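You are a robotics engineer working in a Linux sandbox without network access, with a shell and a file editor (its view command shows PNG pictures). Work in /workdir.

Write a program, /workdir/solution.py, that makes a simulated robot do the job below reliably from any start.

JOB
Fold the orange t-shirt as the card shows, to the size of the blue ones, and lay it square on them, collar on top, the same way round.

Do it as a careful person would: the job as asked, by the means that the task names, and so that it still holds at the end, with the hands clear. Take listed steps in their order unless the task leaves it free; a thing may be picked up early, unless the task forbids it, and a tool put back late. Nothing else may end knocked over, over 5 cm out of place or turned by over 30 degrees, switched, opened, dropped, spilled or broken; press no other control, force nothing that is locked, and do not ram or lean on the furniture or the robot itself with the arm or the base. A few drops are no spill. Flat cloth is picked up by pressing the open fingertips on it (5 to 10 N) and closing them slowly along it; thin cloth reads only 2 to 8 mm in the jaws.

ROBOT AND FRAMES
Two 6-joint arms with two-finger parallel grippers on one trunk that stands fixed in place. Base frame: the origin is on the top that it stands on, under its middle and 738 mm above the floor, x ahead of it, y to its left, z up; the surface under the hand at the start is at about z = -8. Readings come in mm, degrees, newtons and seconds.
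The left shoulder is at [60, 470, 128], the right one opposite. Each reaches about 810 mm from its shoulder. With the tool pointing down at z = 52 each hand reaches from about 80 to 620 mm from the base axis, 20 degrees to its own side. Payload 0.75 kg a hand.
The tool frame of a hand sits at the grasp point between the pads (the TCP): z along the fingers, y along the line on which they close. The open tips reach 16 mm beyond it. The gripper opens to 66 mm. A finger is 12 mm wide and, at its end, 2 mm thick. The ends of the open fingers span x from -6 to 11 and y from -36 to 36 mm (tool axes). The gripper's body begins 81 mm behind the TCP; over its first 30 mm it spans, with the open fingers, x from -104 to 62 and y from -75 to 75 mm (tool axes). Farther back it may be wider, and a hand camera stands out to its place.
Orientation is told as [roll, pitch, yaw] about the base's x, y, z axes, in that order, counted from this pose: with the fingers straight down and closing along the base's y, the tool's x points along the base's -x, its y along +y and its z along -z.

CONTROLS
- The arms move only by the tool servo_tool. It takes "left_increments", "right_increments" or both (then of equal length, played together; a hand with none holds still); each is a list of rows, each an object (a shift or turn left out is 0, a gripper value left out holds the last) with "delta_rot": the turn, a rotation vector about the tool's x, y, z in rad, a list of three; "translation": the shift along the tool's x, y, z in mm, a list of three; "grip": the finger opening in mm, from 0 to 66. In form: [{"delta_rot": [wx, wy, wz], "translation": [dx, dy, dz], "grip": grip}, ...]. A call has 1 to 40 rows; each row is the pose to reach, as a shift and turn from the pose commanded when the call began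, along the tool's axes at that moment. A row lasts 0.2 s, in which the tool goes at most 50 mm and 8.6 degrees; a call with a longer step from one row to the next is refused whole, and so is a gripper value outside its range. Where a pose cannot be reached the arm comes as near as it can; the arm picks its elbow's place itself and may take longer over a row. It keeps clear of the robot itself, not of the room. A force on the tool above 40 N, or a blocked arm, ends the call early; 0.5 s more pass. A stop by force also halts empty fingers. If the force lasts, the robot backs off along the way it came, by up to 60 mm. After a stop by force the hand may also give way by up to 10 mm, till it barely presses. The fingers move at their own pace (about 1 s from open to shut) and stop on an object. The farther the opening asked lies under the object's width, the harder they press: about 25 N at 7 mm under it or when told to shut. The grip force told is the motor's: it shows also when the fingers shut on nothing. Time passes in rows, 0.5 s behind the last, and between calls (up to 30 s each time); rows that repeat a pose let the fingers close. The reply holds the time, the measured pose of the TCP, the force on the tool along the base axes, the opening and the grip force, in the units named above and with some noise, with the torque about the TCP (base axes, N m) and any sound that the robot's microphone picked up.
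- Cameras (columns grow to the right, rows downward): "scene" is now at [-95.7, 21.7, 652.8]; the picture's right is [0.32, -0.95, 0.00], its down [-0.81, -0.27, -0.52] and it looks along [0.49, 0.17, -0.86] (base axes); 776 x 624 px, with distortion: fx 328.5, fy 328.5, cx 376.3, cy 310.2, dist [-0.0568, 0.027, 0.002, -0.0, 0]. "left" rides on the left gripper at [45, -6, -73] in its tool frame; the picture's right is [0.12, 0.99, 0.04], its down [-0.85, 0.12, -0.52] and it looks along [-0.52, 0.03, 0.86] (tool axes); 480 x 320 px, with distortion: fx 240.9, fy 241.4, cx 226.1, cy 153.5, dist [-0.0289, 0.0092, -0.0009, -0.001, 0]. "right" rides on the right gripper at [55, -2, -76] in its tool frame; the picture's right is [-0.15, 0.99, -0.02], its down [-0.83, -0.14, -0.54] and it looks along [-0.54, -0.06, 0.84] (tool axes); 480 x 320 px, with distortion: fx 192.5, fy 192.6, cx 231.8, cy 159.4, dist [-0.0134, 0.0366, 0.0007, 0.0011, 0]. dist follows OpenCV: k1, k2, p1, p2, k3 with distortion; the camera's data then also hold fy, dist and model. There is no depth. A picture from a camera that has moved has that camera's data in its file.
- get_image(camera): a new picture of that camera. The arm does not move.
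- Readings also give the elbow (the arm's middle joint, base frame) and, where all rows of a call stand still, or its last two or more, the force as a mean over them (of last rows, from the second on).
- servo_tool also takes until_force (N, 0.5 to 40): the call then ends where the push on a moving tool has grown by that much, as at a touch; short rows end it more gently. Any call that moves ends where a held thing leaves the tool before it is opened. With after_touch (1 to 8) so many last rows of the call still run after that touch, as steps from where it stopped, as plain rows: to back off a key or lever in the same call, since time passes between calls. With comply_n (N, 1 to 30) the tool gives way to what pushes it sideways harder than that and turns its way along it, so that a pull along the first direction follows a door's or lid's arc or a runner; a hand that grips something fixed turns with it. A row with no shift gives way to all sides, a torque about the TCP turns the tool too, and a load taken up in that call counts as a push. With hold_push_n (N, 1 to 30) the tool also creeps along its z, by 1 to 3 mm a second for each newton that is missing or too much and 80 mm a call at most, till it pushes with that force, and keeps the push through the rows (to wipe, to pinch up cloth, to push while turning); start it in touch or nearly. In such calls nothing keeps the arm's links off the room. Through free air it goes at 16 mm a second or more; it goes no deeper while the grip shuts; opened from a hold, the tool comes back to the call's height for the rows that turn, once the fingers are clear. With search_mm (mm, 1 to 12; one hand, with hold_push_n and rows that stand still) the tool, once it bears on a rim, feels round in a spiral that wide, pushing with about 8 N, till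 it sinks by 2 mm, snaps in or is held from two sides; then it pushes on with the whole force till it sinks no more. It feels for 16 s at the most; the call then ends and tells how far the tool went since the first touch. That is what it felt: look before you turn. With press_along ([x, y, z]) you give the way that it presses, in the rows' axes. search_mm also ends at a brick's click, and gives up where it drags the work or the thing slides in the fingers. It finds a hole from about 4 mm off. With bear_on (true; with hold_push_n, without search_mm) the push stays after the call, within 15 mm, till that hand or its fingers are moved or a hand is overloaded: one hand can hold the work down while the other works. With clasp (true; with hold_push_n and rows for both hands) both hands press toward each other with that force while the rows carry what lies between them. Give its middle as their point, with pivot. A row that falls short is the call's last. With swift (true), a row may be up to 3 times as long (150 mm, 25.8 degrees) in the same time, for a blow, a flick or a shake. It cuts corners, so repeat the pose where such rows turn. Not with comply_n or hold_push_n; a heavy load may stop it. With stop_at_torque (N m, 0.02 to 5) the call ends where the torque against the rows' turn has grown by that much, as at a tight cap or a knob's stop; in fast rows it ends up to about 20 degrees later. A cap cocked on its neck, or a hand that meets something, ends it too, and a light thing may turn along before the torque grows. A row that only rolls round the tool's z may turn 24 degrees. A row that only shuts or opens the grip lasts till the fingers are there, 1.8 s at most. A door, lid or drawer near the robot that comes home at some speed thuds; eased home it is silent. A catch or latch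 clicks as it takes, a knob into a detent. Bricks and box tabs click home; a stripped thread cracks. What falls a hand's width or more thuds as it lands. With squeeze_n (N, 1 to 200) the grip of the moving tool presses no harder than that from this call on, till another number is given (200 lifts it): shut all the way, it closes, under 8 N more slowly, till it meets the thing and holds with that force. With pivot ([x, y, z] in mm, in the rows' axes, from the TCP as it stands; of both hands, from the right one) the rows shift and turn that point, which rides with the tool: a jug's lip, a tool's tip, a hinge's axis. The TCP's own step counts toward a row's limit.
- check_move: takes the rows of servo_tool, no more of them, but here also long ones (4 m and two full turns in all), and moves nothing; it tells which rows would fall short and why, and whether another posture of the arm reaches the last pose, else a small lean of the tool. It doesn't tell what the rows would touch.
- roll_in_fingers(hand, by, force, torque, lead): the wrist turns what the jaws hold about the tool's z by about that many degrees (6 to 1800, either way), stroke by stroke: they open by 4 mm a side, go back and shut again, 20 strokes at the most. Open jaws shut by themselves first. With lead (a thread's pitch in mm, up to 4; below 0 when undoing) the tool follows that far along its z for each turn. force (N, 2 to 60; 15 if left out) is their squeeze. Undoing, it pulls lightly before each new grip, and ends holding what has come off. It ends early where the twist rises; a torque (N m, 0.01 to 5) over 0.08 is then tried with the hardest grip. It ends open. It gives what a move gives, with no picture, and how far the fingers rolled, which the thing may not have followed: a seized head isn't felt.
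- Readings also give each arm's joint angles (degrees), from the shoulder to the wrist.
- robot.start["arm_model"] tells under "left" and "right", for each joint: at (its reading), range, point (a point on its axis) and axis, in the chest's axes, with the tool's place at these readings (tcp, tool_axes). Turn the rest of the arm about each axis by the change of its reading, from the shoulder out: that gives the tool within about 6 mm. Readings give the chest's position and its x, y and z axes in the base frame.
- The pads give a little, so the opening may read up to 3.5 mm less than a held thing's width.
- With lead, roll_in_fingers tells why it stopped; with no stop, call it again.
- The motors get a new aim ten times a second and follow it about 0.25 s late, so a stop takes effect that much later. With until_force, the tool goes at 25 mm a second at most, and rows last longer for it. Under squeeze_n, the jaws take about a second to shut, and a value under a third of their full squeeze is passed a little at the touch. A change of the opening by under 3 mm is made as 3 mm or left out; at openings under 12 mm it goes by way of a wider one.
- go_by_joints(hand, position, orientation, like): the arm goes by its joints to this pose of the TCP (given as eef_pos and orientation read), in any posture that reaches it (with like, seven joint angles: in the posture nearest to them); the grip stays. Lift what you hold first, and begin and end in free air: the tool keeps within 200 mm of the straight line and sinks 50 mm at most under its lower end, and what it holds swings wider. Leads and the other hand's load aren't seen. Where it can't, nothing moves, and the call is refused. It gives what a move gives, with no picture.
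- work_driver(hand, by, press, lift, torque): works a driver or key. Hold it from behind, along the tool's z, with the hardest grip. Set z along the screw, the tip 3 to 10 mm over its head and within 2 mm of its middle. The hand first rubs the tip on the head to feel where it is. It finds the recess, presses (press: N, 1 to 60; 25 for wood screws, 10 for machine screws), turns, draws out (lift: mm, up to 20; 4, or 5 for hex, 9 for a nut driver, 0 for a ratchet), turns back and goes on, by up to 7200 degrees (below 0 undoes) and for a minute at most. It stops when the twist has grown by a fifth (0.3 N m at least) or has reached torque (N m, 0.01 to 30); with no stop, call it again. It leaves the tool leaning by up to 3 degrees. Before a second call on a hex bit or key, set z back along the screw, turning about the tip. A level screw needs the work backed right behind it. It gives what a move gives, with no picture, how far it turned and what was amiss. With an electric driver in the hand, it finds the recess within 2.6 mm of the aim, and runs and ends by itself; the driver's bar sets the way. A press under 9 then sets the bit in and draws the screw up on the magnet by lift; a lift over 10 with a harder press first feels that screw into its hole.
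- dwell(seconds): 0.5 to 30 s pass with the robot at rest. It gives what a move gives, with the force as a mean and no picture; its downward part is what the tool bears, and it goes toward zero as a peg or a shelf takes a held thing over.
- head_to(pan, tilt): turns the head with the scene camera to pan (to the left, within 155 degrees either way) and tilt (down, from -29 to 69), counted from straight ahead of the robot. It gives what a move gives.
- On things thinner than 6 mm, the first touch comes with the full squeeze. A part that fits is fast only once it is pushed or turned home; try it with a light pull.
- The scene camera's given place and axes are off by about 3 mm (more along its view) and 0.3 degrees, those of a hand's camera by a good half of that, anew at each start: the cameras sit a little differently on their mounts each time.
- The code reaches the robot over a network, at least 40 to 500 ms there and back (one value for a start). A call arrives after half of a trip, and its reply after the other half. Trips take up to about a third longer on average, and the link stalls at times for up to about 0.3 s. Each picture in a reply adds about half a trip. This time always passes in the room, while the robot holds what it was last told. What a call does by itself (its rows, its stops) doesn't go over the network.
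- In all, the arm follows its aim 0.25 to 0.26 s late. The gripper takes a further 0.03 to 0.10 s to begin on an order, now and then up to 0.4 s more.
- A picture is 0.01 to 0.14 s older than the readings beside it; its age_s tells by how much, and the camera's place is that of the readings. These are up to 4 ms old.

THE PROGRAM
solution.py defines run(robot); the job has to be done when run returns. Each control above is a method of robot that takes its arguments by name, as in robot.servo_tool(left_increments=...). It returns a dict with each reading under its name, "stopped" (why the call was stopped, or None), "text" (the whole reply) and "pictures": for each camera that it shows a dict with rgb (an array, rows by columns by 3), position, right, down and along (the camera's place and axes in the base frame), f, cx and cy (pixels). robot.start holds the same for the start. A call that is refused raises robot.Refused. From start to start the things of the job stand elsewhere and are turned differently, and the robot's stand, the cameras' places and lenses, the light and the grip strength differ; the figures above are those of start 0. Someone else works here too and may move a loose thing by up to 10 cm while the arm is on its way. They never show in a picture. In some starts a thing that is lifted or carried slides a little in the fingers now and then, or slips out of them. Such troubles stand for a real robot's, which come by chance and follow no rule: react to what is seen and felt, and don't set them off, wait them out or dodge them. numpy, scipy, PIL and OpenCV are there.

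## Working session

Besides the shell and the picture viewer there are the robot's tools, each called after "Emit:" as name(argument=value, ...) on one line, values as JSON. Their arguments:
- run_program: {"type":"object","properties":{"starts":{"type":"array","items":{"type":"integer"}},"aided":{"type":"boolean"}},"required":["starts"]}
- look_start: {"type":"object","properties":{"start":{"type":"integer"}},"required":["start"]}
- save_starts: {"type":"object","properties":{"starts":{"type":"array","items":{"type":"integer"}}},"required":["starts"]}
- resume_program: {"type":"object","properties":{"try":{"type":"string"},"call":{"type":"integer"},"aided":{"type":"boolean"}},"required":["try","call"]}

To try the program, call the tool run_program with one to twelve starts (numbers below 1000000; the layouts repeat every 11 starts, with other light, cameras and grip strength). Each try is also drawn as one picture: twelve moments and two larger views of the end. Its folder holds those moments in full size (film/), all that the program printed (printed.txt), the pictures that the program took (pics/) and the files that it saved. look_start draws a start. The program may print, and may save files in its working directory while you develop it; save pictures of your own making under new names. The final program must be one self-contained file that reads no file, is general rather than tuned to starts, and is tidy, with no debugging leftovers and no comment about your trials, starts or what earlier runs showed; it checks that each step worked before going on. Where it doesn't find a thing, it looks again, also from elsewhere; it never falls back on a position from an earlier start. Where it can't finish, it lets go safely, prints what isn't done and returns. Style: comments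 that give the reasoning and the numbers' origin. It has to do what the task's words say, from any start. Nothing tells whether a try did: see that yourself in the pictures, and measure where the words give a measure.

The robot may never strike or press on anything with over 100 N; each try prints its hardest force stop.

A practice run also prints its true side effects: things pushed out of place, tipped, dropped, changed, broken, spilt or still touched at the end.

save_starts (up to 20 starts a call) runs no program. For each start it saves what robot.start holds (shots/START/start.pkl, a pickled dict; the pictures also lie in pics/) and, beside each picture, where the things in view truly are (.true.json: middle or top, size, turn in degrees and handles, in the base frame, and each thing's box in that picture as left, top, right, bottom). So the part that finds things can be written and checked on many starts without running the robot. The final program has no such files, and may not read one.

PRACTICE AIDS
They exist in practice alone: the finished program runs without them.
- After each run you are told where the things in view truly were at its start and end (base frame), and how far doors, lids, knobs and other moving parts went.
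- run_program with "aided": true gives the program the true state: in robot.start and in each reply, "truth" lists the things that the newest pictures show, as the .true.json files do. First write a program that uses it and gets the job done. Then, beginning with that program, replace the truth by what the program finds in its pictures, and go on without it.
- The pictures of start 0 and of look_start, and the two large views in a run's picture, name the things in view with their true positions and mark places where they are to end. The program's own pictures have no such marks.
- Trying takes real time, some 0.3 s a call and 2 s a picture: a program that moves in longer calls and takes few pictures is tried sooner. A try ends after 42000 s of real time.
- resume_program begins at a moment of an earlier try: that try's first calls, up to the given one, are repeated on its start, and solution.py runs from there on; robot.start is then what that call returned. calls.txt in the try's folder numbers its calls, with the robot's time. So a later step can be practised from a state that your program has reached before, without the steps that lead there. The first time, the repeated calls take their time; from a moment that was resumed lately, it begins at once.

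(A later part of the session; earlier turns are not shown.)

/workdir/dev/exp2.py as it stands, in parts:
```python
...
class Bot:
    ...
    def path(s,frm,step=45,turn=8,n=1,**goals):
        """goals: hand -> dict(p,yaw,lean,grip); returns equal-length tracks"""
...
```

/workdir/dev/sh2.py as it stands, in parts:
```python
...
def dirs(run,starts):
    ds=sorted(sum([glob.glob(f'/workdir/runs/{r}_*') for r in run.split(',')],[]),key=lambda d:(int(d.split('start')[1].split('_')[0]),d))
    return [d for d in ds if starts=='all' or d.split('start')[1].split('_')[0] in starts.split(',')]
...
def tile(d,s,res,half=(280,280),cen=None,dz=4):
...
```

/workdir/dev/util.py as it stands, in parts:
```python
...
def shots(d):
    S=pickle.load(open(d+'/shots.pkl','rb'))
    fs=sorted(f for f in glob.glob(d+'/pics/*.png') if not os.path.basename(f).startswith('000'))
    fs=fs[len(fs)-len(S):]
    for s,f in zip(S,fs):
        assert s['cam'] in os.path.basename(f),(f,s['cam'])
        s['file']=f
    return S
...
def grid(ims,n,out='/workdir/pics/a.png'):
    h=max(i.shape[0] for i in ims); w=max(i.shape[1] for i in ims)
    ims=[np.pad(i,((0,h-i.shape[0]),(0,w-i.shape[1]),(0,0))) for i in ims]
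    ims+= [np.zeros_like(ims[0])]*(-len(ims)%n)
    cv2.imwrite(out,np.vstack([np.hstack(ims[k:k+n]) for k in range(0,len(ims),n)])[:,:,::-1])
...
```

Emit:
run_program(starts=[0,1,2,3,4,5,6,7,8,9,10,17], aided=true)

```text
start 0: the program ran to its end; ended at 224 s after 113 calls; force stops 0; side effects: none; picture: runs/011_start0/film.png
truly, at the start (base frame, mm): orange t-shirt middle [190.0, 219.0, 20.0], its own corners (two of the hem, then the upper outer ends) [[198.0, 168.0, -7.0], [168.0, 226.0, -7.0], [128.0, 282.0, -7.0], [256.0, 182.0, -7.0]], the middle of its top edge [175.0, 274.0, 13.0], 20% lying open; folded blue t-shirt middle [224.0, -185.0, 21.0]; folded blue t-shirt middle [230.0, -190.0, 1.0]; clothes peg box middle [790.0, -413.0, 42.0], turned -90.0 degrees
truly, at the end (base frame, mm): orange t-shirt middle [283.0, 216.0, 1.0], its own corners (two of the hem, then the upper outer ends) [[227.0, -41.0, -6.0], [299.0, 115.0, -3.0], [266.0, 429.0, 2.0], [458.0, 147.0, 0.0]], the middle of its top edge [339.0, 368.0, -7.0], 59% lying open; folded blue t-shirt middle [230.0, -196.0, 1.0]; folded blue t-shirt middle [205.0, -175.0, 19.0]

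start 1: the program ran to its end; ended at 217 s after 96 calls; force stops 0; side effects: none; picture: runs/011_start1/film.png
truly, at the start (base frame, mm): orange t-shirt middle [172.0, 118.0, 26.0], its own corners (two of the hem, then the upper outer ends) [[178.0, 66.0, -1.0], [150.0, 126.0, -2.0], [113.0, 183.0, -2.0], [237.0, 78.0, -2.0]], the middle of its top edge [159.0, 173.0, 19.0], 20% lying open; folded blue t-shirt middle [262.0, -213.0, 27.0]; folded blue t-shirt middle [269.0, -219.0, 7.0]; clothes peg box middle [763.0, -483.0, 47.0], turned -94.0 degrees
truly, at the end (base frame, mm): orange t-shirt middle [287.0, 130.0, 4.0], its own corners (two of the hem, then the upper outer ends) [[211.0, 411.0, 0.0], [412.0, 215.0, 3.0], [278.0, -74.0, 10.0], [444.0, 198.0, 5.0]], the middle of its top edge [321.0, -26.0, 0.0], 54% lying open; folded blue t-shirt middle [262.0, -213.0, 27.0]; folded blue t-shirt middle [269.0, -219.0, 7.0]

start 2: the program ran to its end; ended at 248 s after 114 calls; force stops 0; side effects: none; picture: runs/011_start2/film.png
truly, at the start (base frame, mm): orange t-shirt middle [322.0, -84.0, 22.0], its own corners (two of the hem, then the upper outer ends) [[342.0, -37.0, -5.0], [336.0, -102.0, -6.0], [341.0, -170.0, -6.0], [286.0, -18.0, -6.0]], the middle of its top edge [306.0, -139.0, 15.0], 20% lying open; folded blue t-shirt middle [297.0, 303.0, 23.0]; folded blue t-shirt middle [289.0, 306.0, 3.0]
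truly, at the end (base frame, mm): orange t-shirt middle [302.0, -146.0, 1.0], its own corners (two of the hem, then the upper outer ends) [[436.0, 5.0, -5.0], [427.0, -276.0, -3.0], [216.0, -384.0, 2.0], [223.0, 88.0, 2.0]], the middle of its top edge [309.0, -151.0, 2.0], 63% lying open; folded blue t-shirt middle [308.0, 291.0, 21.0]; folded blue t-shirt middle [289.0, 308.0, 3.0]

start 3: the program ran to its end; ended at 218 s after 96 calls; force stops 0; side effects: none; picture: runs/011_start3/film.png
truly, at the start (base frame, mm): orange t-shirt middle [327.0, -115.0, 22.0], its own corners (two of the hem, then the upper outer ends) [[343.0, -65.0, -5.0], [344.0, -131.0, -6.0], [356.0, -198.0, -6.0], [284.0, -52.0, -6.0]], the middle of its top edge [318.0, -171.0, 15.0], 20% lying open; folded blue t-shirt middle [337.0, 285.0, 23.0]; folded blue t-shirt middle [329.0, 287.0, 3.0]
truly, at the end (base frame, mm): orange t-shirt middle [378.0, -19.0, -1.0], its own corners (two of the hem, then the upper outer ends) [[155.0, -154.0, -5.0], [161.0, 103.0, -2.0], [528.0, 99.0, 8.0], [454.0, -153.0, -6.0]], the middle of its top edge [575.0, -34.0, -2.0], 84% lying open; folded blue t-shirt middle [337.0, 285.0, 23.0]; folded blue t-shirt middle [329.0, 287.0, 3.0]

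start 4: the program ran to its end; ended at 208 s after 106 calls; force stops 0; side effects: none; picture: runs/011_start4/film.png
truly, at the start (base frame, mm): orange t-shirt middle [270.0, 207.0, 26.0], its own corners (two of the hem, then the upper outer ends) [[267.0, 156.0, -1.0], [251.0, 219.0, -2.0], [224.0, 282.0, -2.0], [327.0, 157.0, -2.0]], the middle of its top edge [267.0, 264.0, 19.0], 20% lying open; clothes peg box middle [752.0, -453.0, 47.0], turned -96.0 degrees; folded blue t-shirt middle [133.0, -166.0, 27.0]; folded blue t-shirt middle [140.0, -170.0, 7.0]
truly, at the end (base frame, mm): orange t-shirt middle [297.0, 73.0, 8.0], its own corners (two of the hem, then the upper outer ends) [[67.0, -9.0, 5.0], [108.0, 109.0, 22.0], [435.0, 76.0, 15.0], [396.0, -16.0, 1.0]], the middle of its top edge [471.0, 93.0, -1.0], 53% lying open; folded blue t-shirt middle [130.0, -180.0, 7.0]; folded blue t-shirt middle [122.0, -163.0, 26.0]

start 5: the program ran to its end; ended at 257 s after 136 calls; force stops 1, the hardest at 40 N; side effects: cp pile was pushed out of place; cp pile was dropped, not set down; picture: runs/011_start5/film.png
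truly, at the start (base frame, mm): orange t-shirt middle [314.0, -116.0, 19.0], its own corners (two of the hem, then the upper outer ends) [[317.0, -65.0, -8.0], [334.0, -128.0, -9.0], [362.0, -190.0, -8.0], [257.0, -67.0, -8.0]], the middle of its top edge [318.0, -173.0, 12.0], 21% lying open; folded blue t-shirt middle [357.0, 276.0, 20.0]; folded blue t-shirt middle [356.0, 284.0, 0.0]
truly, at the end (base frame, mm): orange t-shirt middle [269.0, -101.0, -2.0], its own corners (two of the hem, then the upper outer ends) [[434.0, 90.0, 13.0], [488.0, -171.0, -1.0], [264.0, -217.0, -8.0], [139.0, 90.0, 4.0]], the middle of its top edge [136.0, -176.0, 6.0], 75% lying open; folded blue t-shirt middle [356.0, 283.0, 0.0]; folded blue t-shirt middle [314.0, 107.0, 3.0]

start 6: the program ran to its end; ended at 198 s after 99 calls; force stops 0; side effects: none; picture: runs/011_start6/film.png
truly, at the start (base frame, mm): orange t-shirt middle [270.0, 3.0, 24.0], its own corners (two of the hem, then the upper outer ends) [[277.0, 54.0, -3.0], [289.0, -11.0, -4.0], [312.0, -75.0, -3.0], [217.0, 57.0, -3.0]], the middle of its top edge [270.0, -54.0, 17.0], 20% lying open; folded blue t-shirt middle [293.0, 385.0, 25.0]; folded blue t-shirt middle [287.0, 390.0, 5.0]
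truly, at the end (base frame, mm): orange t-shirt middle [367.0, 323.0, 32.0], its own corners (two of the hem, then the upper outer ends) [[442.0, 134.0, -3.0], [335.0, 205.0, 3.0], [293.0, 381.0, 36.0], [373.0, 222.0, 13.0]], the middle of its top edge [254.0, 375.0, 43.0], 32% lying open; folded blue t-shirt middle [293.0, 385.0, 25.0]; folded blue t-shirt middle [287.0, 390.0, 5.0]

start 7: the program crashed; ended at 331 s after 157 calls; force stops 0; side effects: none; picture: runs/011_start7/film.png
truly, at the start (base frame, mm): orange t-shirt middle [252.0, 54.0, 23.0], its own corners (two of the hem, then the upper outer ends) [[249.0, 2.0, -5.0], [232.0, 66.0, -5.0], [205.0, 128.0, -5.0], [309.0, 4.0, -5.0]], the middle of its top edge [248.0, 111.0, 16.0], 20% lying open; folding card middle [693.0, -21.0, 127.0], turned -84.0 degrees; folded blue t-shirt middle [310.0, -434.0, 24.0]; folded blue t-shirt middle [318.0, -436.0, 4.0]
truly, at the end (base frame, mm): orange t-shirt middle [332.0, -394.0, 46.0], its own corners (two of the hem, then the upper outer ends) [[368.0, -342.0, 36.0], [352.0, -443.0, 37.0], [379.0, -374.0, 36.0], [390.0, -268.0, -5.0]], the middle of its top edge [424.0, -346.0, 25.0], 29% lying open; folded blue t-shirt middle [310.0, -434.0, 23.0]; folded blue t-shirt middle [318.0, -436.0, 4.0]; flower pot middle [636.0, 605.0, 40.0], turned -32.0 degrees
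Traceback (most recent call last):
  File "solution.py", line 1035, in run
    attempt(lambda: job.turn_onto_pile(job.look(14), spread), 2)
    ~~~~~~~^^^^^^^^^^^^^^^^^^^^^^^^^^^^^^^^^^^^^^^^^^^^^^^^^^^^^
  File "solution.py", line 1017, in attempt
    try: return f()
                ~^^
  File "solution.py", line 1035, in <lambda>
    attempt(lambda: job.turn_onto_pile(job.look(14), spread), 2)
                    ~~~~~~~~~~~~~~~~~~^^^^^^^^^^^^^^^^^^^^^^
  File "solution.py", line 943, in turn_onto_pile
    way = next((way for kind in (self.turn_grip, 1, 2, 0) for way in self.ways_to_pile(packet, pile, kind)), None)
  File "solution.py", line 943, in <genexpr>
    way = next((way for kind in (self.turn_grip, 1, 2, 0) for way in self.ways_to_pile(packet, pile, kind)), None)
                                                                     ~~~~~~~~~~~~~~~~~^^^^^^^^^^^^^^^^^^^^
  File "solution.py", line 916, in ways_to_pile
    end = pile.middle + gu * pile.along - gv * pile.across
          ^^^^^^^^^^^
AttributeError: 'NoneType' object has no attribute 'middle'

start 8: the program ran to its end; ended at 214 s after 114 calls; force stops 0; side effects: none; picture: runs/011_start8/film.png
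truly, at the start (base frame, mm): orange t-shirt middle [264.0, 207.0, 28.0], its own corners (two of the hem, then the upper outer ends) [[238.0, 163.0, 0.0], [252.0, 227.0, 0.0], [256.0, 295.0, 0.0], [292.0, 137.0, 0.0]], the middle of its top edge [286.0, 260.0, 21.0], 20% lying open; clothes peg box middle [742.0, -438.0, 49.0], turned -97.0 degrees; folded blue t-shirt middle [187.0, -200.0, 29.0]; folded blue t-shirt middle [191.0, -207.0, 9.0]; folding card middle [674.0, 180.0, 132.0], turned -88.0 degrees
truly, at the end (base frame, mm): orange t-shirt middle [268.0, -211.0, 37.0], its own corners (two of the hem, then the upper outer ends) [[316.0, -121.0, 0.0], [323.0, -165.0, 0.0], [388.0, -188.0, 0.0], [80.0, -171.0, 50.0]], the middle of its top edge [272.0, -244.0, 64.0], 32% lying open; folded blue t-shirt middle [182.0, -201.0, 28.0]; folded blue t-shirt middle [189.0, -210.0, 8.0]

start 9: the program ran to its end; ended at 228 s after 104 calls; force stops 2, the hardest at 48 N; side effects: none; picture: runs/011_start9/film.png
truly, at the start (base frame, mm): orange t-shirt middle [308.0, -261.0, 26.0], its own corners (two of the hem, then the upper outer ends) [[343.0, -224.0, -2.0], [316.0, -283.0, -2.0], [296.0, -349.0, -2.0], [296.0, -186.0, -2.0]], the middle of its top edge [274.0, -307.0, 19.0], 20% lying open; folded blue t-shirt middle [266.0, 215.0, 27.0]; folded blue t-shirt middle [258.0, 213.0, 7.0]
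truly, at the end (base frame, mm): orange t-shirt middle [346.0, -46.0, 8.0], its own corners (two of the hem, then the upper outer ends) [[130.0, -107.0, 7.0], [134.0, -26.0, 13.0], [456.0, -39.0, 11.0], [429.0, -54.0, 26.0]], the middle of its top edge [534.0, -41.0, -1.0], 43% lying open; folded blue t-shirt middle [266.0, 215.0, 27.0]; folded blue t-shirt middle [258.0, 213.0, 7.0]

start 10: the program ran to its end; ended at 207 s after 103 calls; force stops 1, the hardest at 40 N; side effects: none; picture: runs/011_start10/film.png
truly, at the start (base frame, mm): orange t-shirt middle [298.0, -19.0, 26.0], its own corners (two of the hem, then the upper outer ends) [[311.0, 31.0, -1.0], [315.0, -34.0, -2.0], [330.0, -101.0, -2.0], [252.0, 41.0, -2.0]], the middle of its top edge [291.0, -75.0, 19.0], 20% lying open; folded blue t-shirt middle [422.0, 362.0, 27.0]; folded blue t-shirt middle [413.0, 362.0, 7.0]
truly, at the end (base frame, mm): orange t-shirt middle [287.0, -7.0, 5.0], its own corners (two of the hem, then the upper outer ends) [[106.0, -214.0, -1.0], [105.0, 34.0, -1.0], [426.0, 37.0, 9.0], [320.0, 12.0, 17.0]], the middle of its top edge [480.0, 27.0, -1.0], 64% lying open; folded blue t-shirt middle [422.0, 362.0, 27.0]; folded blue t-shirt middle [413.0, 362.0, 7.0]

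start 17: the program ran to its end; ended at 250 s after 135 calls; force stops 0; side effects: none; picture: runs/011_start17/film.png
truly, at the start (base frame, mm): orange t-shirt middle [270.0, 3.0, 24.0], its own corners (two of the hem, then the upper outer ends) [[277.0, 54.0, -3.0], [289.0, -11.0, -4.0], [312.0, -75.0, -3.0], [217.0, 57.0, -3.0]], the middle of its top edge [270.0, -54.0, 17.0], 20% lying open; folded blue t-shirt middle [293.0, 385.0, 25.0]; folded blue t-shirt middle [287.0, 390.0, 5.0]
truly, at the end (base frame, mm): orange t-shirt middle [332.0, -8.0, 2.0], its own corners (two of the hem, then the upper outer ends) [[118.0, -170.0, 5.0], [135.0, 43.0, 1.0], [419.0, 209.0, -3.0], [423.0, -168.0, -3.0]], the middle of its top edge [517.0, 10.0, -3.0], 82% lying open; folded blue t-shirt middle [293.0, 385.0, 25.0]; folded blue t-shirt middle [287.0, 390.0, 5.0]
```

```bash
cd /workdir && cp -r src dev/src_011 && for s in 0 1 2 3 4 5 6 7 8 9 10 17; do echo "== $s"; grep -h "TROUBLE\|GAP\|STEP\|variants\|^spread\|^stretch\|^fold\|^strip\|^packet\|^route" runs/011_start$s/log.txt | cut -c1-130 | tr '\n' ';'; echo; done
```

```text
== 0
variants dip 205 draw False side 0 hem 0 turn 0;stretch 480.00 470.85;stretch 257.78 235.71;STEP hem;stretch 340.00 326.71;STEP side;TROUBLE the left hand holds nothing;STEP trouble;STEP unknown;stretch 340.00 328.09;STEP side;STEP unknown;stretch 480.00 471.43;STEP diagonal;
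== 1
variants dip 205 draw True side 0 hem 1 turn 1;stretch 480.00 446.70;stretch 480.00 465.87;STEP diagonal;stretch 340.00 328.66;STEP side;STEP unknown;stretch 480.00 474.91;STEP diagonal;
== 2
variants dip 205 draw False side 1 hem 2 turn 2;stretch 480.00 464.77;stretch 258.47 233.38;STEP hem;stretch 480.00 446.08;STEP unknown;stretch 340.00 326.47;STEP side;stretch 268.45 240.69;STEP hem;stretch 480.00 472.09;STEP diagonal;
== 3
variants dip 205 draw True side 1 hem 0 turn 1;stretch 480.00 472.43;TROUBLE the left hand holds nothing;STEP trouble;TROUBLE the left hand holds nothing;STEP trouble;stretch 340.00 313.95;STEP hem;spread 310.58 427.50 6.18 129939 164.11 191.70;stretch 340.00 313.01;STEP hem;spread 317.14 424.12 0.11 131801 163.16 201.37;TROUBLE stopped in row 6 (right hand): the held thing left the tool; the commanded pose is now the measured one;STEP trouble;spread 316.14 425.03 0.01 130926 161.92 202.14;stretch 340.00 323.11;STEP side;
== 4
variants dip 205 draw False side 0 hem 1 turn 2;stretch 480.00 473.64;stretch 340.00 328.33;STEP side;stretch 340.00 310.90;STEP hem;spread 310.77 397.99 2.85 128649 175.79 235.30;stretch 308.03 286.63;STEP hem;spread 303.98 398.05 7.65 120366 165.72 177.38;STEP None;fold [  4.3 -32.4] 73.74 52.37 [False, False];fold [-0.  0.] 83.97 54.02 [False, False];strip 201.61 409.52 3.52;GAP 42.68 3.96;TROUBLE the left hand holds nothing;strip 201.61 409.52 3.50;GAP 42.67 3.96;TROUBLE the left hand holds nothing;
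== 5
variants dip 205 draw True side 0 hem 2 turn 0;TROUBLE stopped in row 1 (left hand): the held thing left the tool; the commanded pose is now the measured one;TROUBLE the shirt is not where it was seen;STEP trouble;GAP -5.33 248.92;GAP -8.19 226.45;TROUBLE stopped in row 8 (right hand): the force on the tool passed its limit at 40 N (the readings are from after the stop) (hand;GAP -16.99 214.98;GAP -10.48 214.98;STEP trouble;TROUBLE the shirt is not where it was seen;STEP trouble;stretch 480.00 470.14;STEP diagonal;stretch 340.00 321.82;STEP hem;spread 289.37 369.07 -9.71 102148 206.35 142.93;stretch 340.00 313.32;STEP hem;spread 326.96 403.38 -7.74 114216 229.40 160.02;TROUBLE stopped in row 6 (right hand): the held thing left the tool; the commanded pose is now the measured one;STEP trouble;
== 6
variants dip 255 draw False side 1 hem 0 turn 2;stretch 480.00 471.54;stretch 340.00 325.11;STEP side;stretch 338.26 309.78;STEP hem;spread 320.21 413.97 1.29 142398 206.30 245.40;STEP None;fold [-0.  0.] 81.48 68.98 [True, False];fold [ 0. -0.] 128.13 51.62 [True, False];strip 177.09 411.62 -1.22;packet 183.00 224.02 0.10;route 2 [436.7  51.8  -5.2 -50.9   5.   -6.2   0. ] [ 221.4  447.9   52.8 -125.5   28.5  -20.3    0. ];
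== 7
variants dip 255 draw True side 1 hem 1 turn 0;stretch 480.00 461.92;stretch 340.00 328.77;STEP side;stretch 320.78 299.21;STEP hem;stretch 340.00 317.35;STEP hem;spread 310.35 399.61 4.76 129836 193.33 223.15;TROUBLE stopped in row 6 (right hand): the held thing left the tool; the commanded pose is now the measured one;STEP trouble;spread 312.06 397.70 5.13 130400 190.08 230.08;stretch 340.00 309.58;STEP hem;spread 301.27 413.90 5.21 129999 199.83 184.22;stretch 340.00 316.98;STEP hem;spread 311.53 425.19 7.01 135489 180.75 203.10;STEP sleeves;spread 315.30 413.16 2.43 132890 192.07 193.63;STEP None;fold [ 0. -0.] 84.75 66.01 [True, False];fold [-0.  0.] 85.41 15.44 [True, True];strip 179.69 415.73 4.12;packet 204.20 230.37 2.58;route 0 [308.8  17.2  -6.1  92.6  -0.    0.    0. ] [ 245.7 -468.5   51.9  -61.5   30.8   16.7    0. ];TROUBLE stopped in row 4 (right hand): the arm was blocked (arm near the robot's body); the commanded pose is now the measured one;packet 225.86 236.66 39.31;
== 8
variants dip 255 draw False side 0 hem 2 turn 1;stretch 480.00 473.36;stretch 340.00 329.17;STEP side;stretch 340.00 307.75;STEP hem;spread 224.72 444.22 42.54 122499 153.90 257.34;stretch 340.00 321.86;STEP hem;spread 237.44 400.20 55.68 118117 162.71 273.66;STEP None;TROUBLE the cloth is out of reach there;TROUBLE the cloth is out of reach there;fold [-0.  0.] 9.49 -72.12 [False, False];TROUBLE the right hand cannot get to [-7. 33.  2.];fold [-0.  0.] 3.91 -73.33 [False, False];TROUBLE the right hand cannot get to [ 44. -14. -37.];strip 304.61 371.76 35.05;packet 178.97 337.26 110.12;route 0 [394.5  -0.5  -0.4  20.1   7.5   2.8   0. ] [  53.4 -180.5   57.6   81.4   34.6   -5.2    0. ];
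== 9
variants dip 255 draw True side 0 hem 0 turn 0;stretch 480.00 470.57;GAP 9.28 78.09;stretch 313.18 287.60;STEP hem;spread 306.83 404.41 6.36 131892 196.16 198.83;stretch 340.00 316.35;STEP hem;spread 306.23 417.78 1.04 135127 207.73 195.55;STEP sleeves;spread 309.26 402.42 2.13 134069 217.41 203.63;STEP None;fold [-1.4 37.3] 116.36 52.92 [False, False];fold [ 0. -0.] 99.74 57.83 [False, False];strip 152.85 404.24 3.41;TROUBLE stopped in row 6 (right hand): the force on the tool passed its limit at 44 N (the readings are from after the stop); the ;strip 153.41 401.72 3.38;TROUBLE stopped in row 6 (right hand): the force on the tool passed its limit at 48 N (the readings are from after the stop); the ;
== 10
variants dip 255 draw False side 1 hem 1 turn 1;stretch 480.00 470.23;GAP 0.55 108.49;stretch 265.11 224.01;STEP hem;spread 267.44 429.74 -3.69 116198 163.21 201.35;stretch 303.50 262.71;STEP hem;spread 263.22 409.31 11.70 112938 140.17 220.97;STEP None;fold [-0.  0.] 25.15 -75.36 [True, True];TROUBLE stopped in row 5 (right hand): the force on the tool passed its limit at 40 N (the readings are from after the stop); the ;fold [-0.  0.] 10.53 -37.50 [True, True];fold [ 0. -0.] 90.00 -75.26 [True, True];GAP -2.54 71.07;strip 215.83 414.99 18.72;TROUBLE the left hand holds nothing;strip 215.83 414.98 18.72;TROUBLE the left hand holds nothing;
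== 17
variants dip 255 draw True side 1 hem 2 turn 2;stretch 480.00 474.11;stretch 340.00 323.90;STEP side;stretch 340.00 310.26;STEP hem;stretch 316.39 291.97;STEP hem;TROUBLE stopped in row 6 (left hand): the held thing left the tool; the commanded pose is now the measured one;STEP trouble;stretch 340.00 316.28;STEP hem;spread 304.18 414.44 0.09 136305 229.69 209.35;STEP turn;STEP unknown;stretch 277.91 253.37;STEP hem;spread 292.28 404.54 1.29 130315 204.70 229.03;stretch 340.00 307.08;STEP hem;
```

```bash
cd /workdir && cat > dev/looks.py <<'E'
import sys; sys.path.insert(0,'/workdir/dev')
from sh2 import *
run,starts=sys.argv[1:3]; res=float(sys.argv[3]) if len(sys.argv)>3 else 2.6; ncol=int(sys.argv[4]) if len(sys.argv)>4 else 8
snap=len(sys.argv)>5 and sys.argv[5]=='1'; lo=int(sys.argv[6]) if len(sys.argv)>6 else 20
ims=[]
for d in dirs(run,starts):
    S=shots(d); row=[tile(d,s,res,(280,300)) for s in S if s['cam']=='scene' and s['n']>lo and (s['tag']=='' or (snap and s.get('snap')))]
    ims+=row
grid(ims,ncol)
E
python3 dev/looks.py 011 0,1,2,3 2.5 8
```

```text
(no output)
```

View /workdir/pics/a.png

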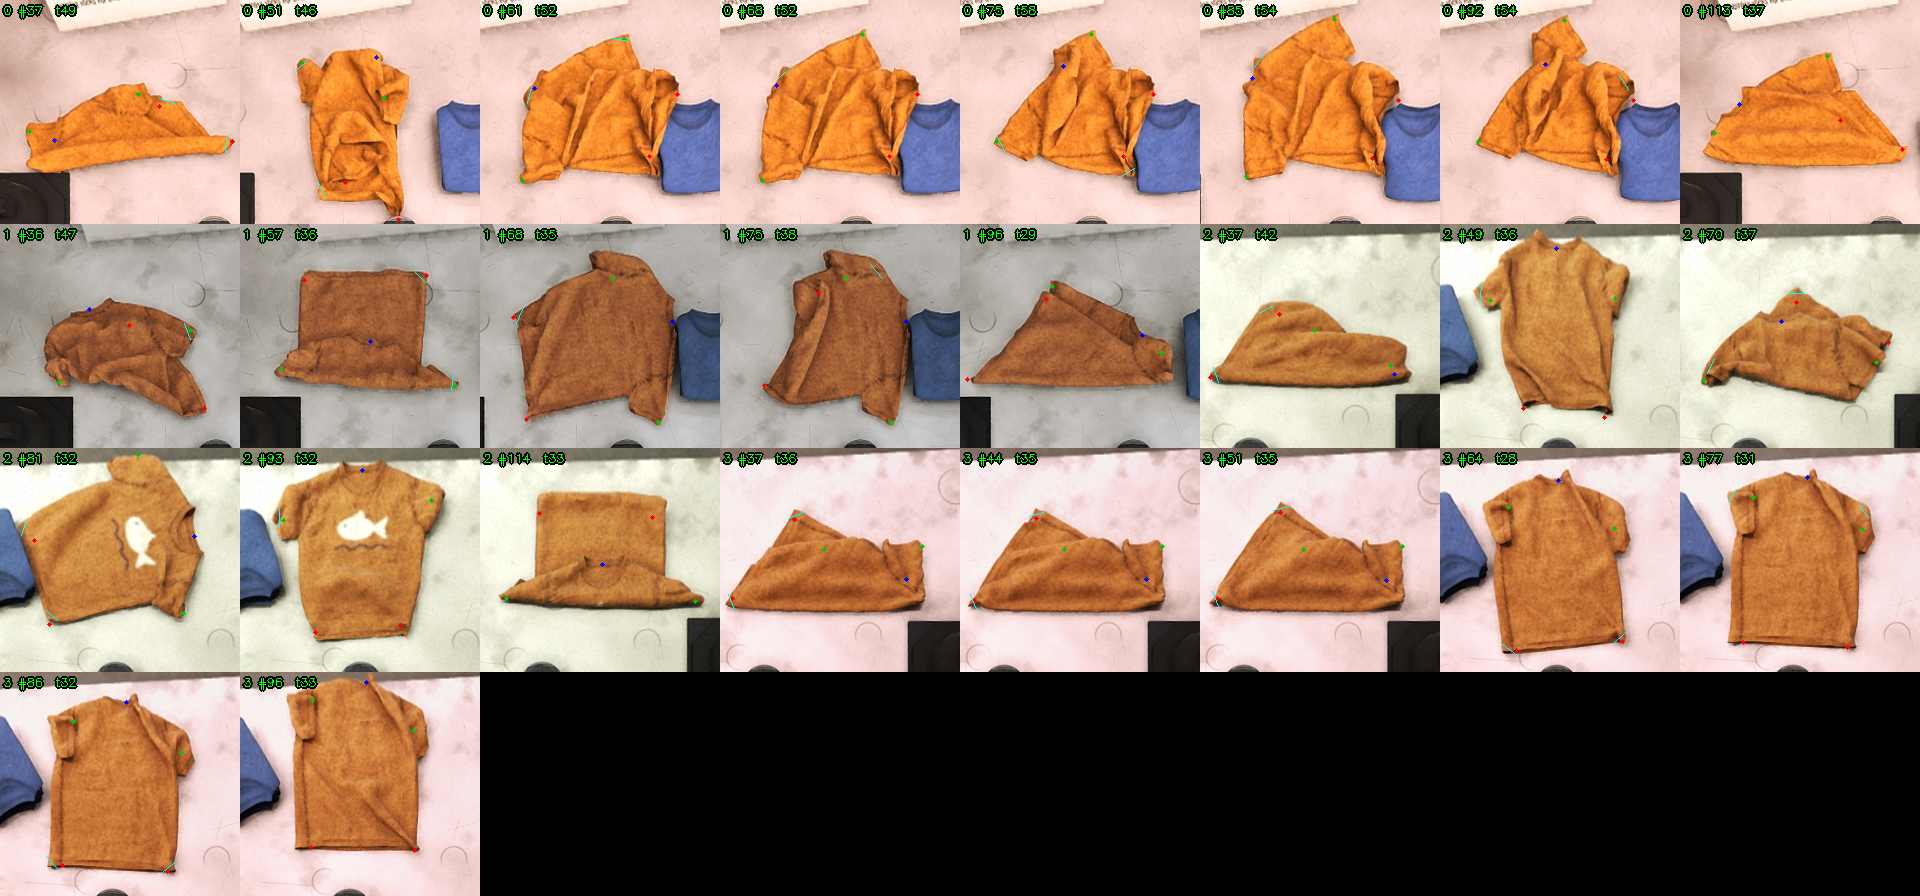

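```bash
cd /workdir && python3 dev/looks.py 011 4,5,6,7 2.5 8
```

```text
(no output)
```

View /workdir/pics/a.png

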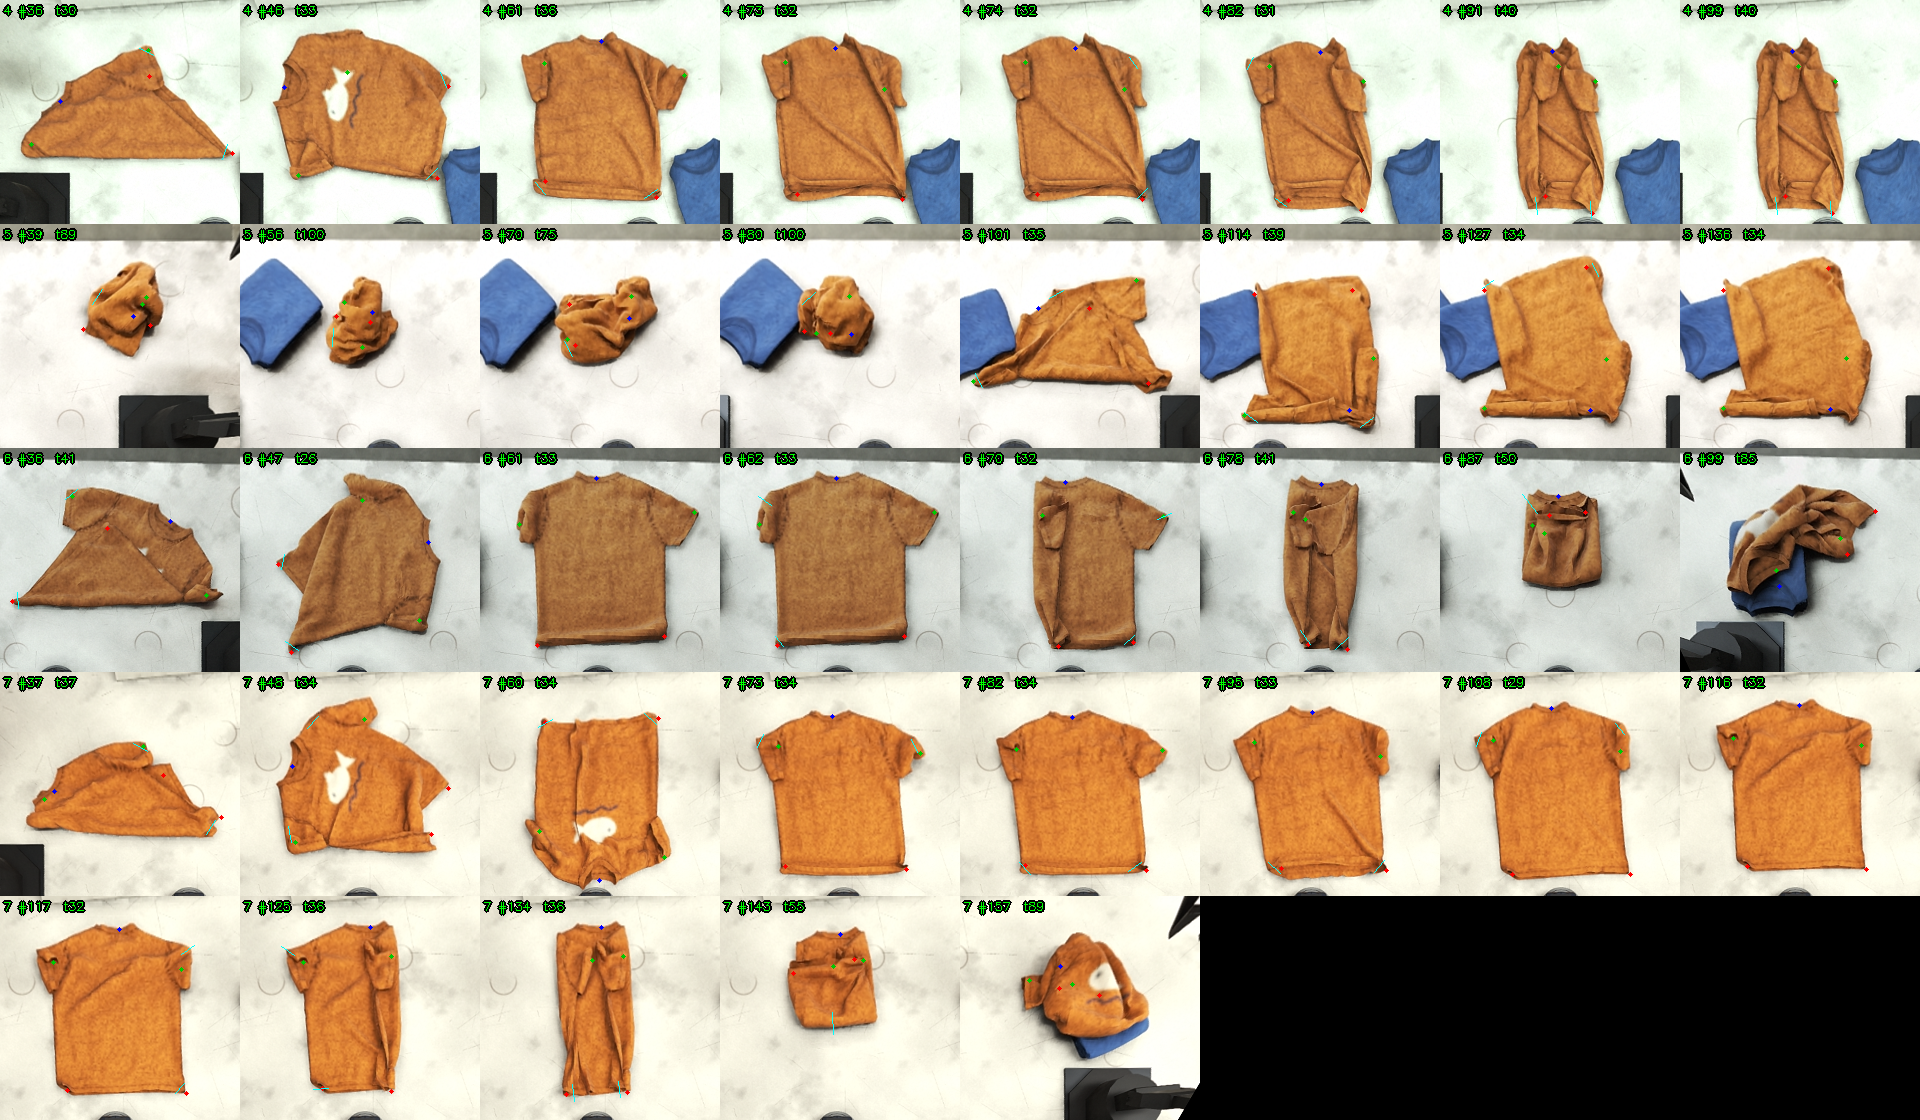

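```bash
cd /workdir && python3 dev/looks.py 011 8,9,10,17 2.5 8 && cp pics/a.png pics/b.png
```

```text
(no output)
```

View /workdir/pics/b.png

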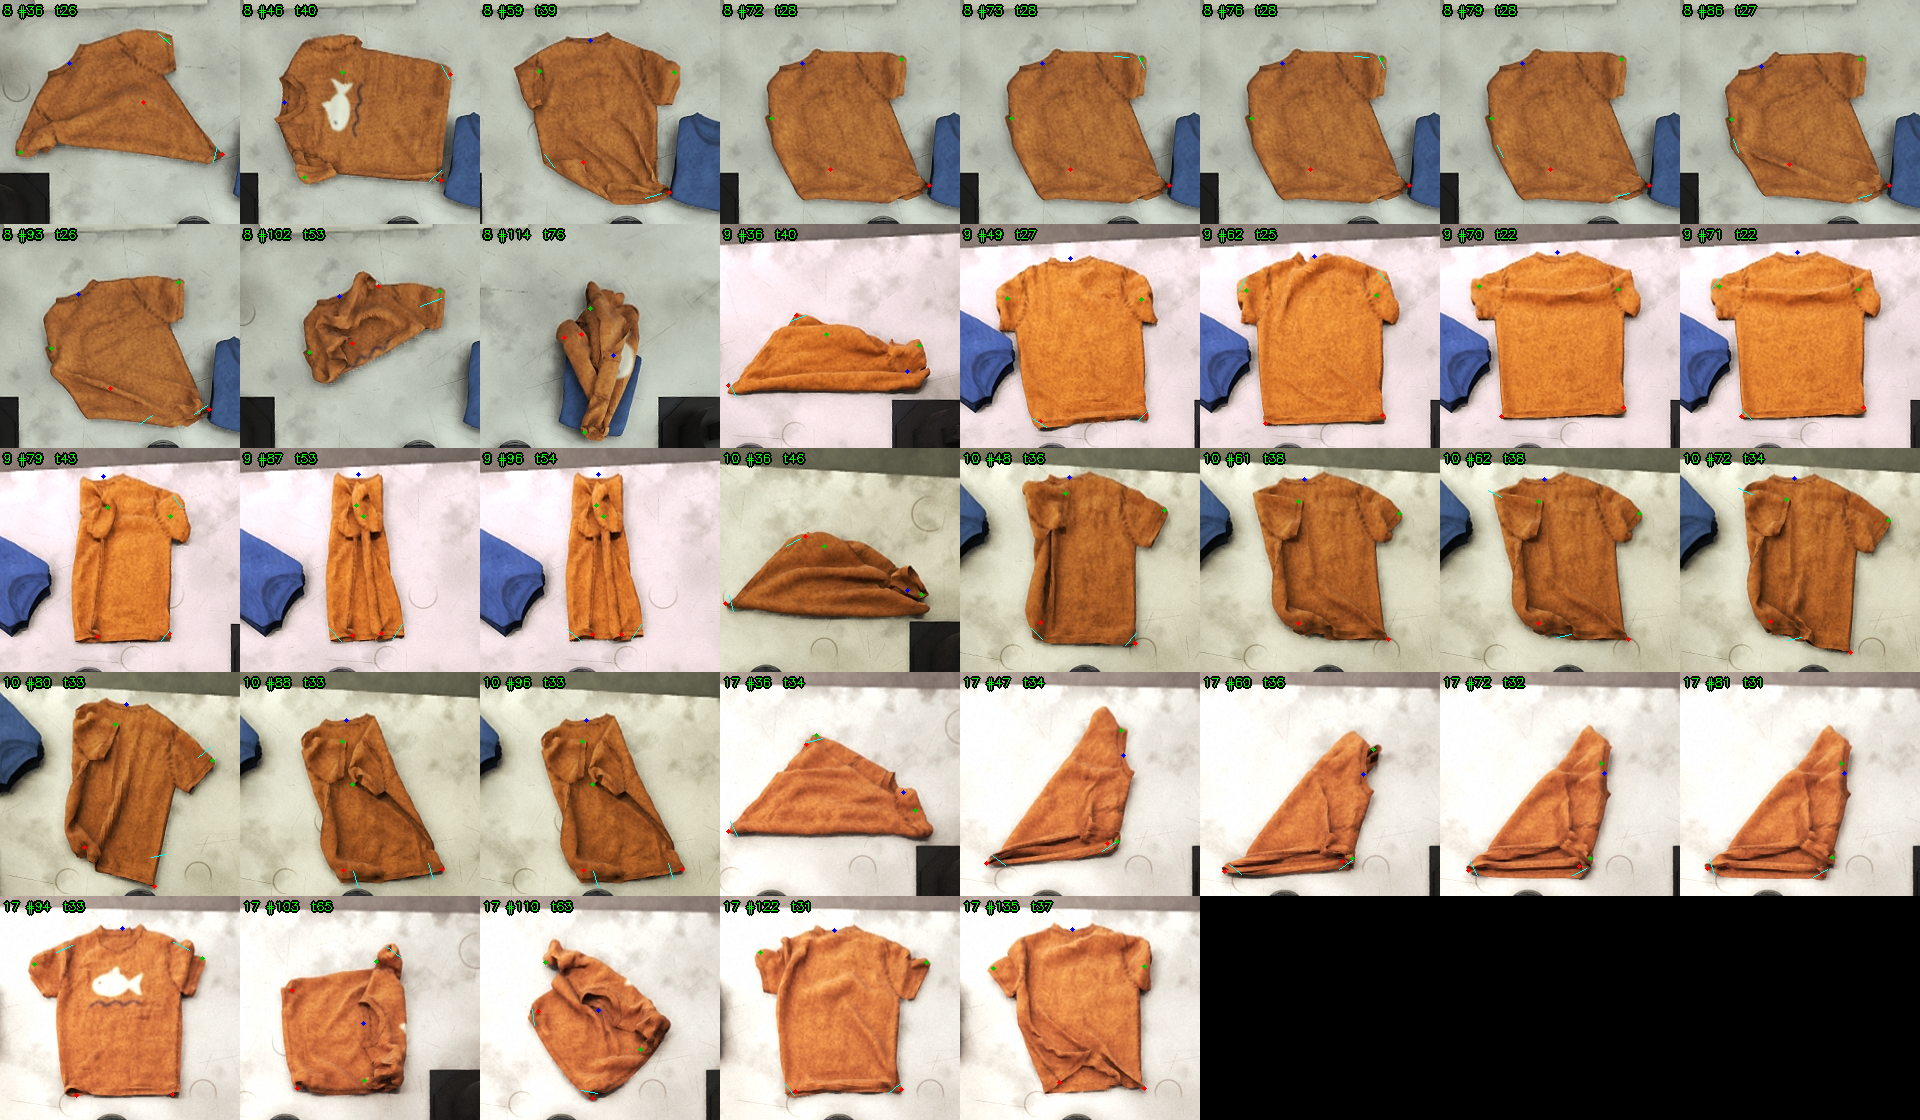

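```bash
cd /workdir && cat > dev/seq.py <<'E'
import sys; sys.path.insert(0,'/workdir/dev')
from sh2 import *
# seq.py run start:lo-hi,start:lo-hi res ncol half
run=sys.argv[1]; res=float(sys.argv[3]); ncol=int(sys.argv[4]); h=int(sys.argv[5]) if len(sys.argv)>5 else 200
ims=[]
for part in sys.argv[2].split(','):
    st,r=part.split(':'); lo,hi=map(int,r.split('-'))
    for d in dirs(run,st):
        ims+=[tile(d,s,res,(h,h)) for s in shots(d) if lo<=s['n']<=hi and (s['cam']=='scene' or len(sys.argv)>6)]
grid(ims,ncol)
E
python3 dev/seq.py 011 6:78-99,7:134-157 1.1 5 200; sed -n '/^87 /,$p' runs/011_start6/log.txt | cut -c1-250; sed -n '/^143 /,$p' runs/011_start7/log.txt | cut -c1-250
```

```text
87 t=None r=1815 get_i [[440, -68, 42], [432, 22, 29], [407, 66, 12], [387, 34, 9], [479, 1, -3]] open 0.28 top 45.0
packet 183.00 224.02 0.10
route 2 [436.7  51.8  -5.2 -50.9   5.   -6.2   0. ] [ 221.4  447.9   52.8 -125.5   28.5  -20.3    0. ]
88 t=179.2 r=1818 servo turn_onto_pile.pinch.hover | l [458.1 74. 34.4 -50.7 0.5 -8.6 59.3] g0 F[-3 3 2]
89 t=None r=1819 get_i turn_onto_pile.pinch.correction
   note [2. 8.] [460.   70.7]
90 t=182.2 r=1866 servo turn_onto_pile.pinch | l [447.2 65.5 -3.3 -49.9 1.1 -8.9 2.8] g33 F[4 0 3]
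91 t=185.1 r=1920 servo turn_onto_pile | l [310.5 -53.3 285.8 -50.8 12.3 -26.1 2.8] g33 F[ 1 -4 -4]
92 t=None r=1923 get_i turn_onto_pile [[386, -134, -3], [300, -90, 6], [280, -113, 165], [271, -123, 4], [317, -107, 239]] open 0.14 top 305.0
93 t=188.1 r=1966 servo turn_onto_pile | l [ 424.7 299.5 301. -125. 0.6 -0.4 2.7] g33 F[-9 4 -9]
94 t=None r=1969 get_i turn_onto_pile [[426, 122, -3], [336, 205, 3], [386, 304, 166], [369, 221, 12], [388, 262, 240]] open 0.18 top 313.0
95 t=192.0 r=2048 servo turn_onto_pile | l [ 221.3 448.8 53.4 -125.7 16.5 -18.4 2.7] g33 F[2 0 2]
96 t=None r=2052 get_i turn_onto_pile [[442, 134, -3], [336, 205, 4], [291, 383, 36], [372, 223, 14], [249, 380, 45]] open 0.32 top 78.0
97 t=193.8 r=2075 servo turn_onto_pile | l [ 200.7 459.6 64.8 -124.7 10.1 -20.1 44.8] g0 F[ 4 -3 -2]
   TEXT ["left hand out of reach, approached as far as the arm can: row 5 (row 5: the arm would meet the robot's body; short by 16.0 mm and 7.0 degrees)"]
98 t=197.9 r=2080 servo turn_onto_pile.park | l [290.2 420.4 218.9 2.4 11.9 4.1 48.9] g0 F[-4 2 -6] | r [ 300.8 -441. 227.1 -0. -0.7 0.1 50.1] g0 F[8 3 3]
99 t=None r=2081 get_i [[442, 134, -3], [335, 205, 3], [293, 381, 36], [373, 222, 13], [254, 375, 43]] open 0.32 top 80.0
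143 t=None r=2724 get_i [[441, -39, 33], [407, 114, 14], [424, 15, -1], [440, -60, 12], [505, -4, -4]] open 0.32 top 48.0
packet 204.20 230.37 2.58
route 0 [308.8  17.2  -6.1  92.6  -0.    0.    0. ] [ 245.7 -468.5   51.9  -61.5   30.8   16.7    0. ]
144 t=307.2 r=2727 servo turn_onto_pile.pinch.hover | r [279.2 13.4 36.4 92.8 4.6 -0.4 56.3] g0 F[0 0 4]
145 t=None r=2727 get_i turn_onto_pile.pinch.correction
   note [-2. -2.] [280.9  15.9]
146 t=310.6 r=2749 servo turn_onto_pile.pinch | r [305.6 16.3 -1.1 92.9 5. -0.1 4.6] g14 F[ -5 -13 2]
147 t=313.3 r=2775 servo turn_onto_pile | r [444.1 24.9 244.3 92.4 20.3 25.8 4.6] g14 F[ 1 1 -6]
148 t=None r=2778 get_i turn_onto_pile [[455, -16, 33], [417, 89, 131], [472, 39, 116], [400, -63, -5], [475, 41, 30]] open 0.12 top 278.0
149 t=318.6 r=2816 servo turn_onto_pile | r [ 429.1 -368.4 253.2 -60.7 -1.7 -0.1 4.3] g13 F[ 7 2 -1]
150 t=None r=2821 get_i turn_onto_pile [[387, -339, 45], [426, -421, 116], [409, -367, 82], [391, -269, -5], [426, -347, 33]] open 0.13 top 279.0
151 t=322.3 r=2861 servo turn_onto_pile | r [ 249.6 -466.9 53.3 -61.1 28.9 16.1 4.3] g14 F[ 7 -3 -1]
   TEXT ["right hand out of reach, approached as far as the arm can: row 12 (row 12: the arm would meet the robot's body; short by 7.0 mm and 1.0 degrees)"]
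152 t=None r=2865 get_i turn_onto_pile [[366, -342, 36], [350, -445, 38], [376, -375, 38], [390, -268, -5], [422, -349, 30]] open 0.29 top 81.0
153 t=324.3 r=2884 servo turn_onto_pile | r [ 240.4 -470.6 59.6 -61.1 29.4 16.2 46.1] g0 F[-4 -1 5]
   TEXT ["stopped in row 4 (right hand): the arm was blocked (arm near the robot's body); the commanded pose is now the measured one"]
TROUBLE stopped in row 4 (right hand): the arm was blocked (arm near the robot's body); the commanded pose is now the measured one
154 t=326.1 r=2897 servo let_go | l [298.5 439.7 303.8 -0.3 -1.1 0. 29.9] g0 F[-5 1 -6] | r [ 243.5 -468.6 133.7 -62.2 29.3 16.5 30.2] g0 F[ 1 -1 -6]
155 t=329.4 r=2899 servo let_go.park | l [299.6 439.5 225.7 -0.3 -1.4 0.1 49.9] g0 F[7 0 4] | r [ 298.2 -442.2 226.4 -0.5 -0.4 0.2 51.3] g0 F[-6 -2 -6]
156 t=330.4 r=2899 go_by let_go.park.jump | r [ 298.4 -441.1 225.9 -0.2 -0.6 0.1 51.3] g0 F[-5 -2 -5]
157 t=None r=2901 get_i [[368, -342, 36], [352, -443, 37], [379, -374, 36], [390, -268, -5], [424, -346, 25]] open 0.29 top 82.0
packet 225.86 236.66 39.31
```

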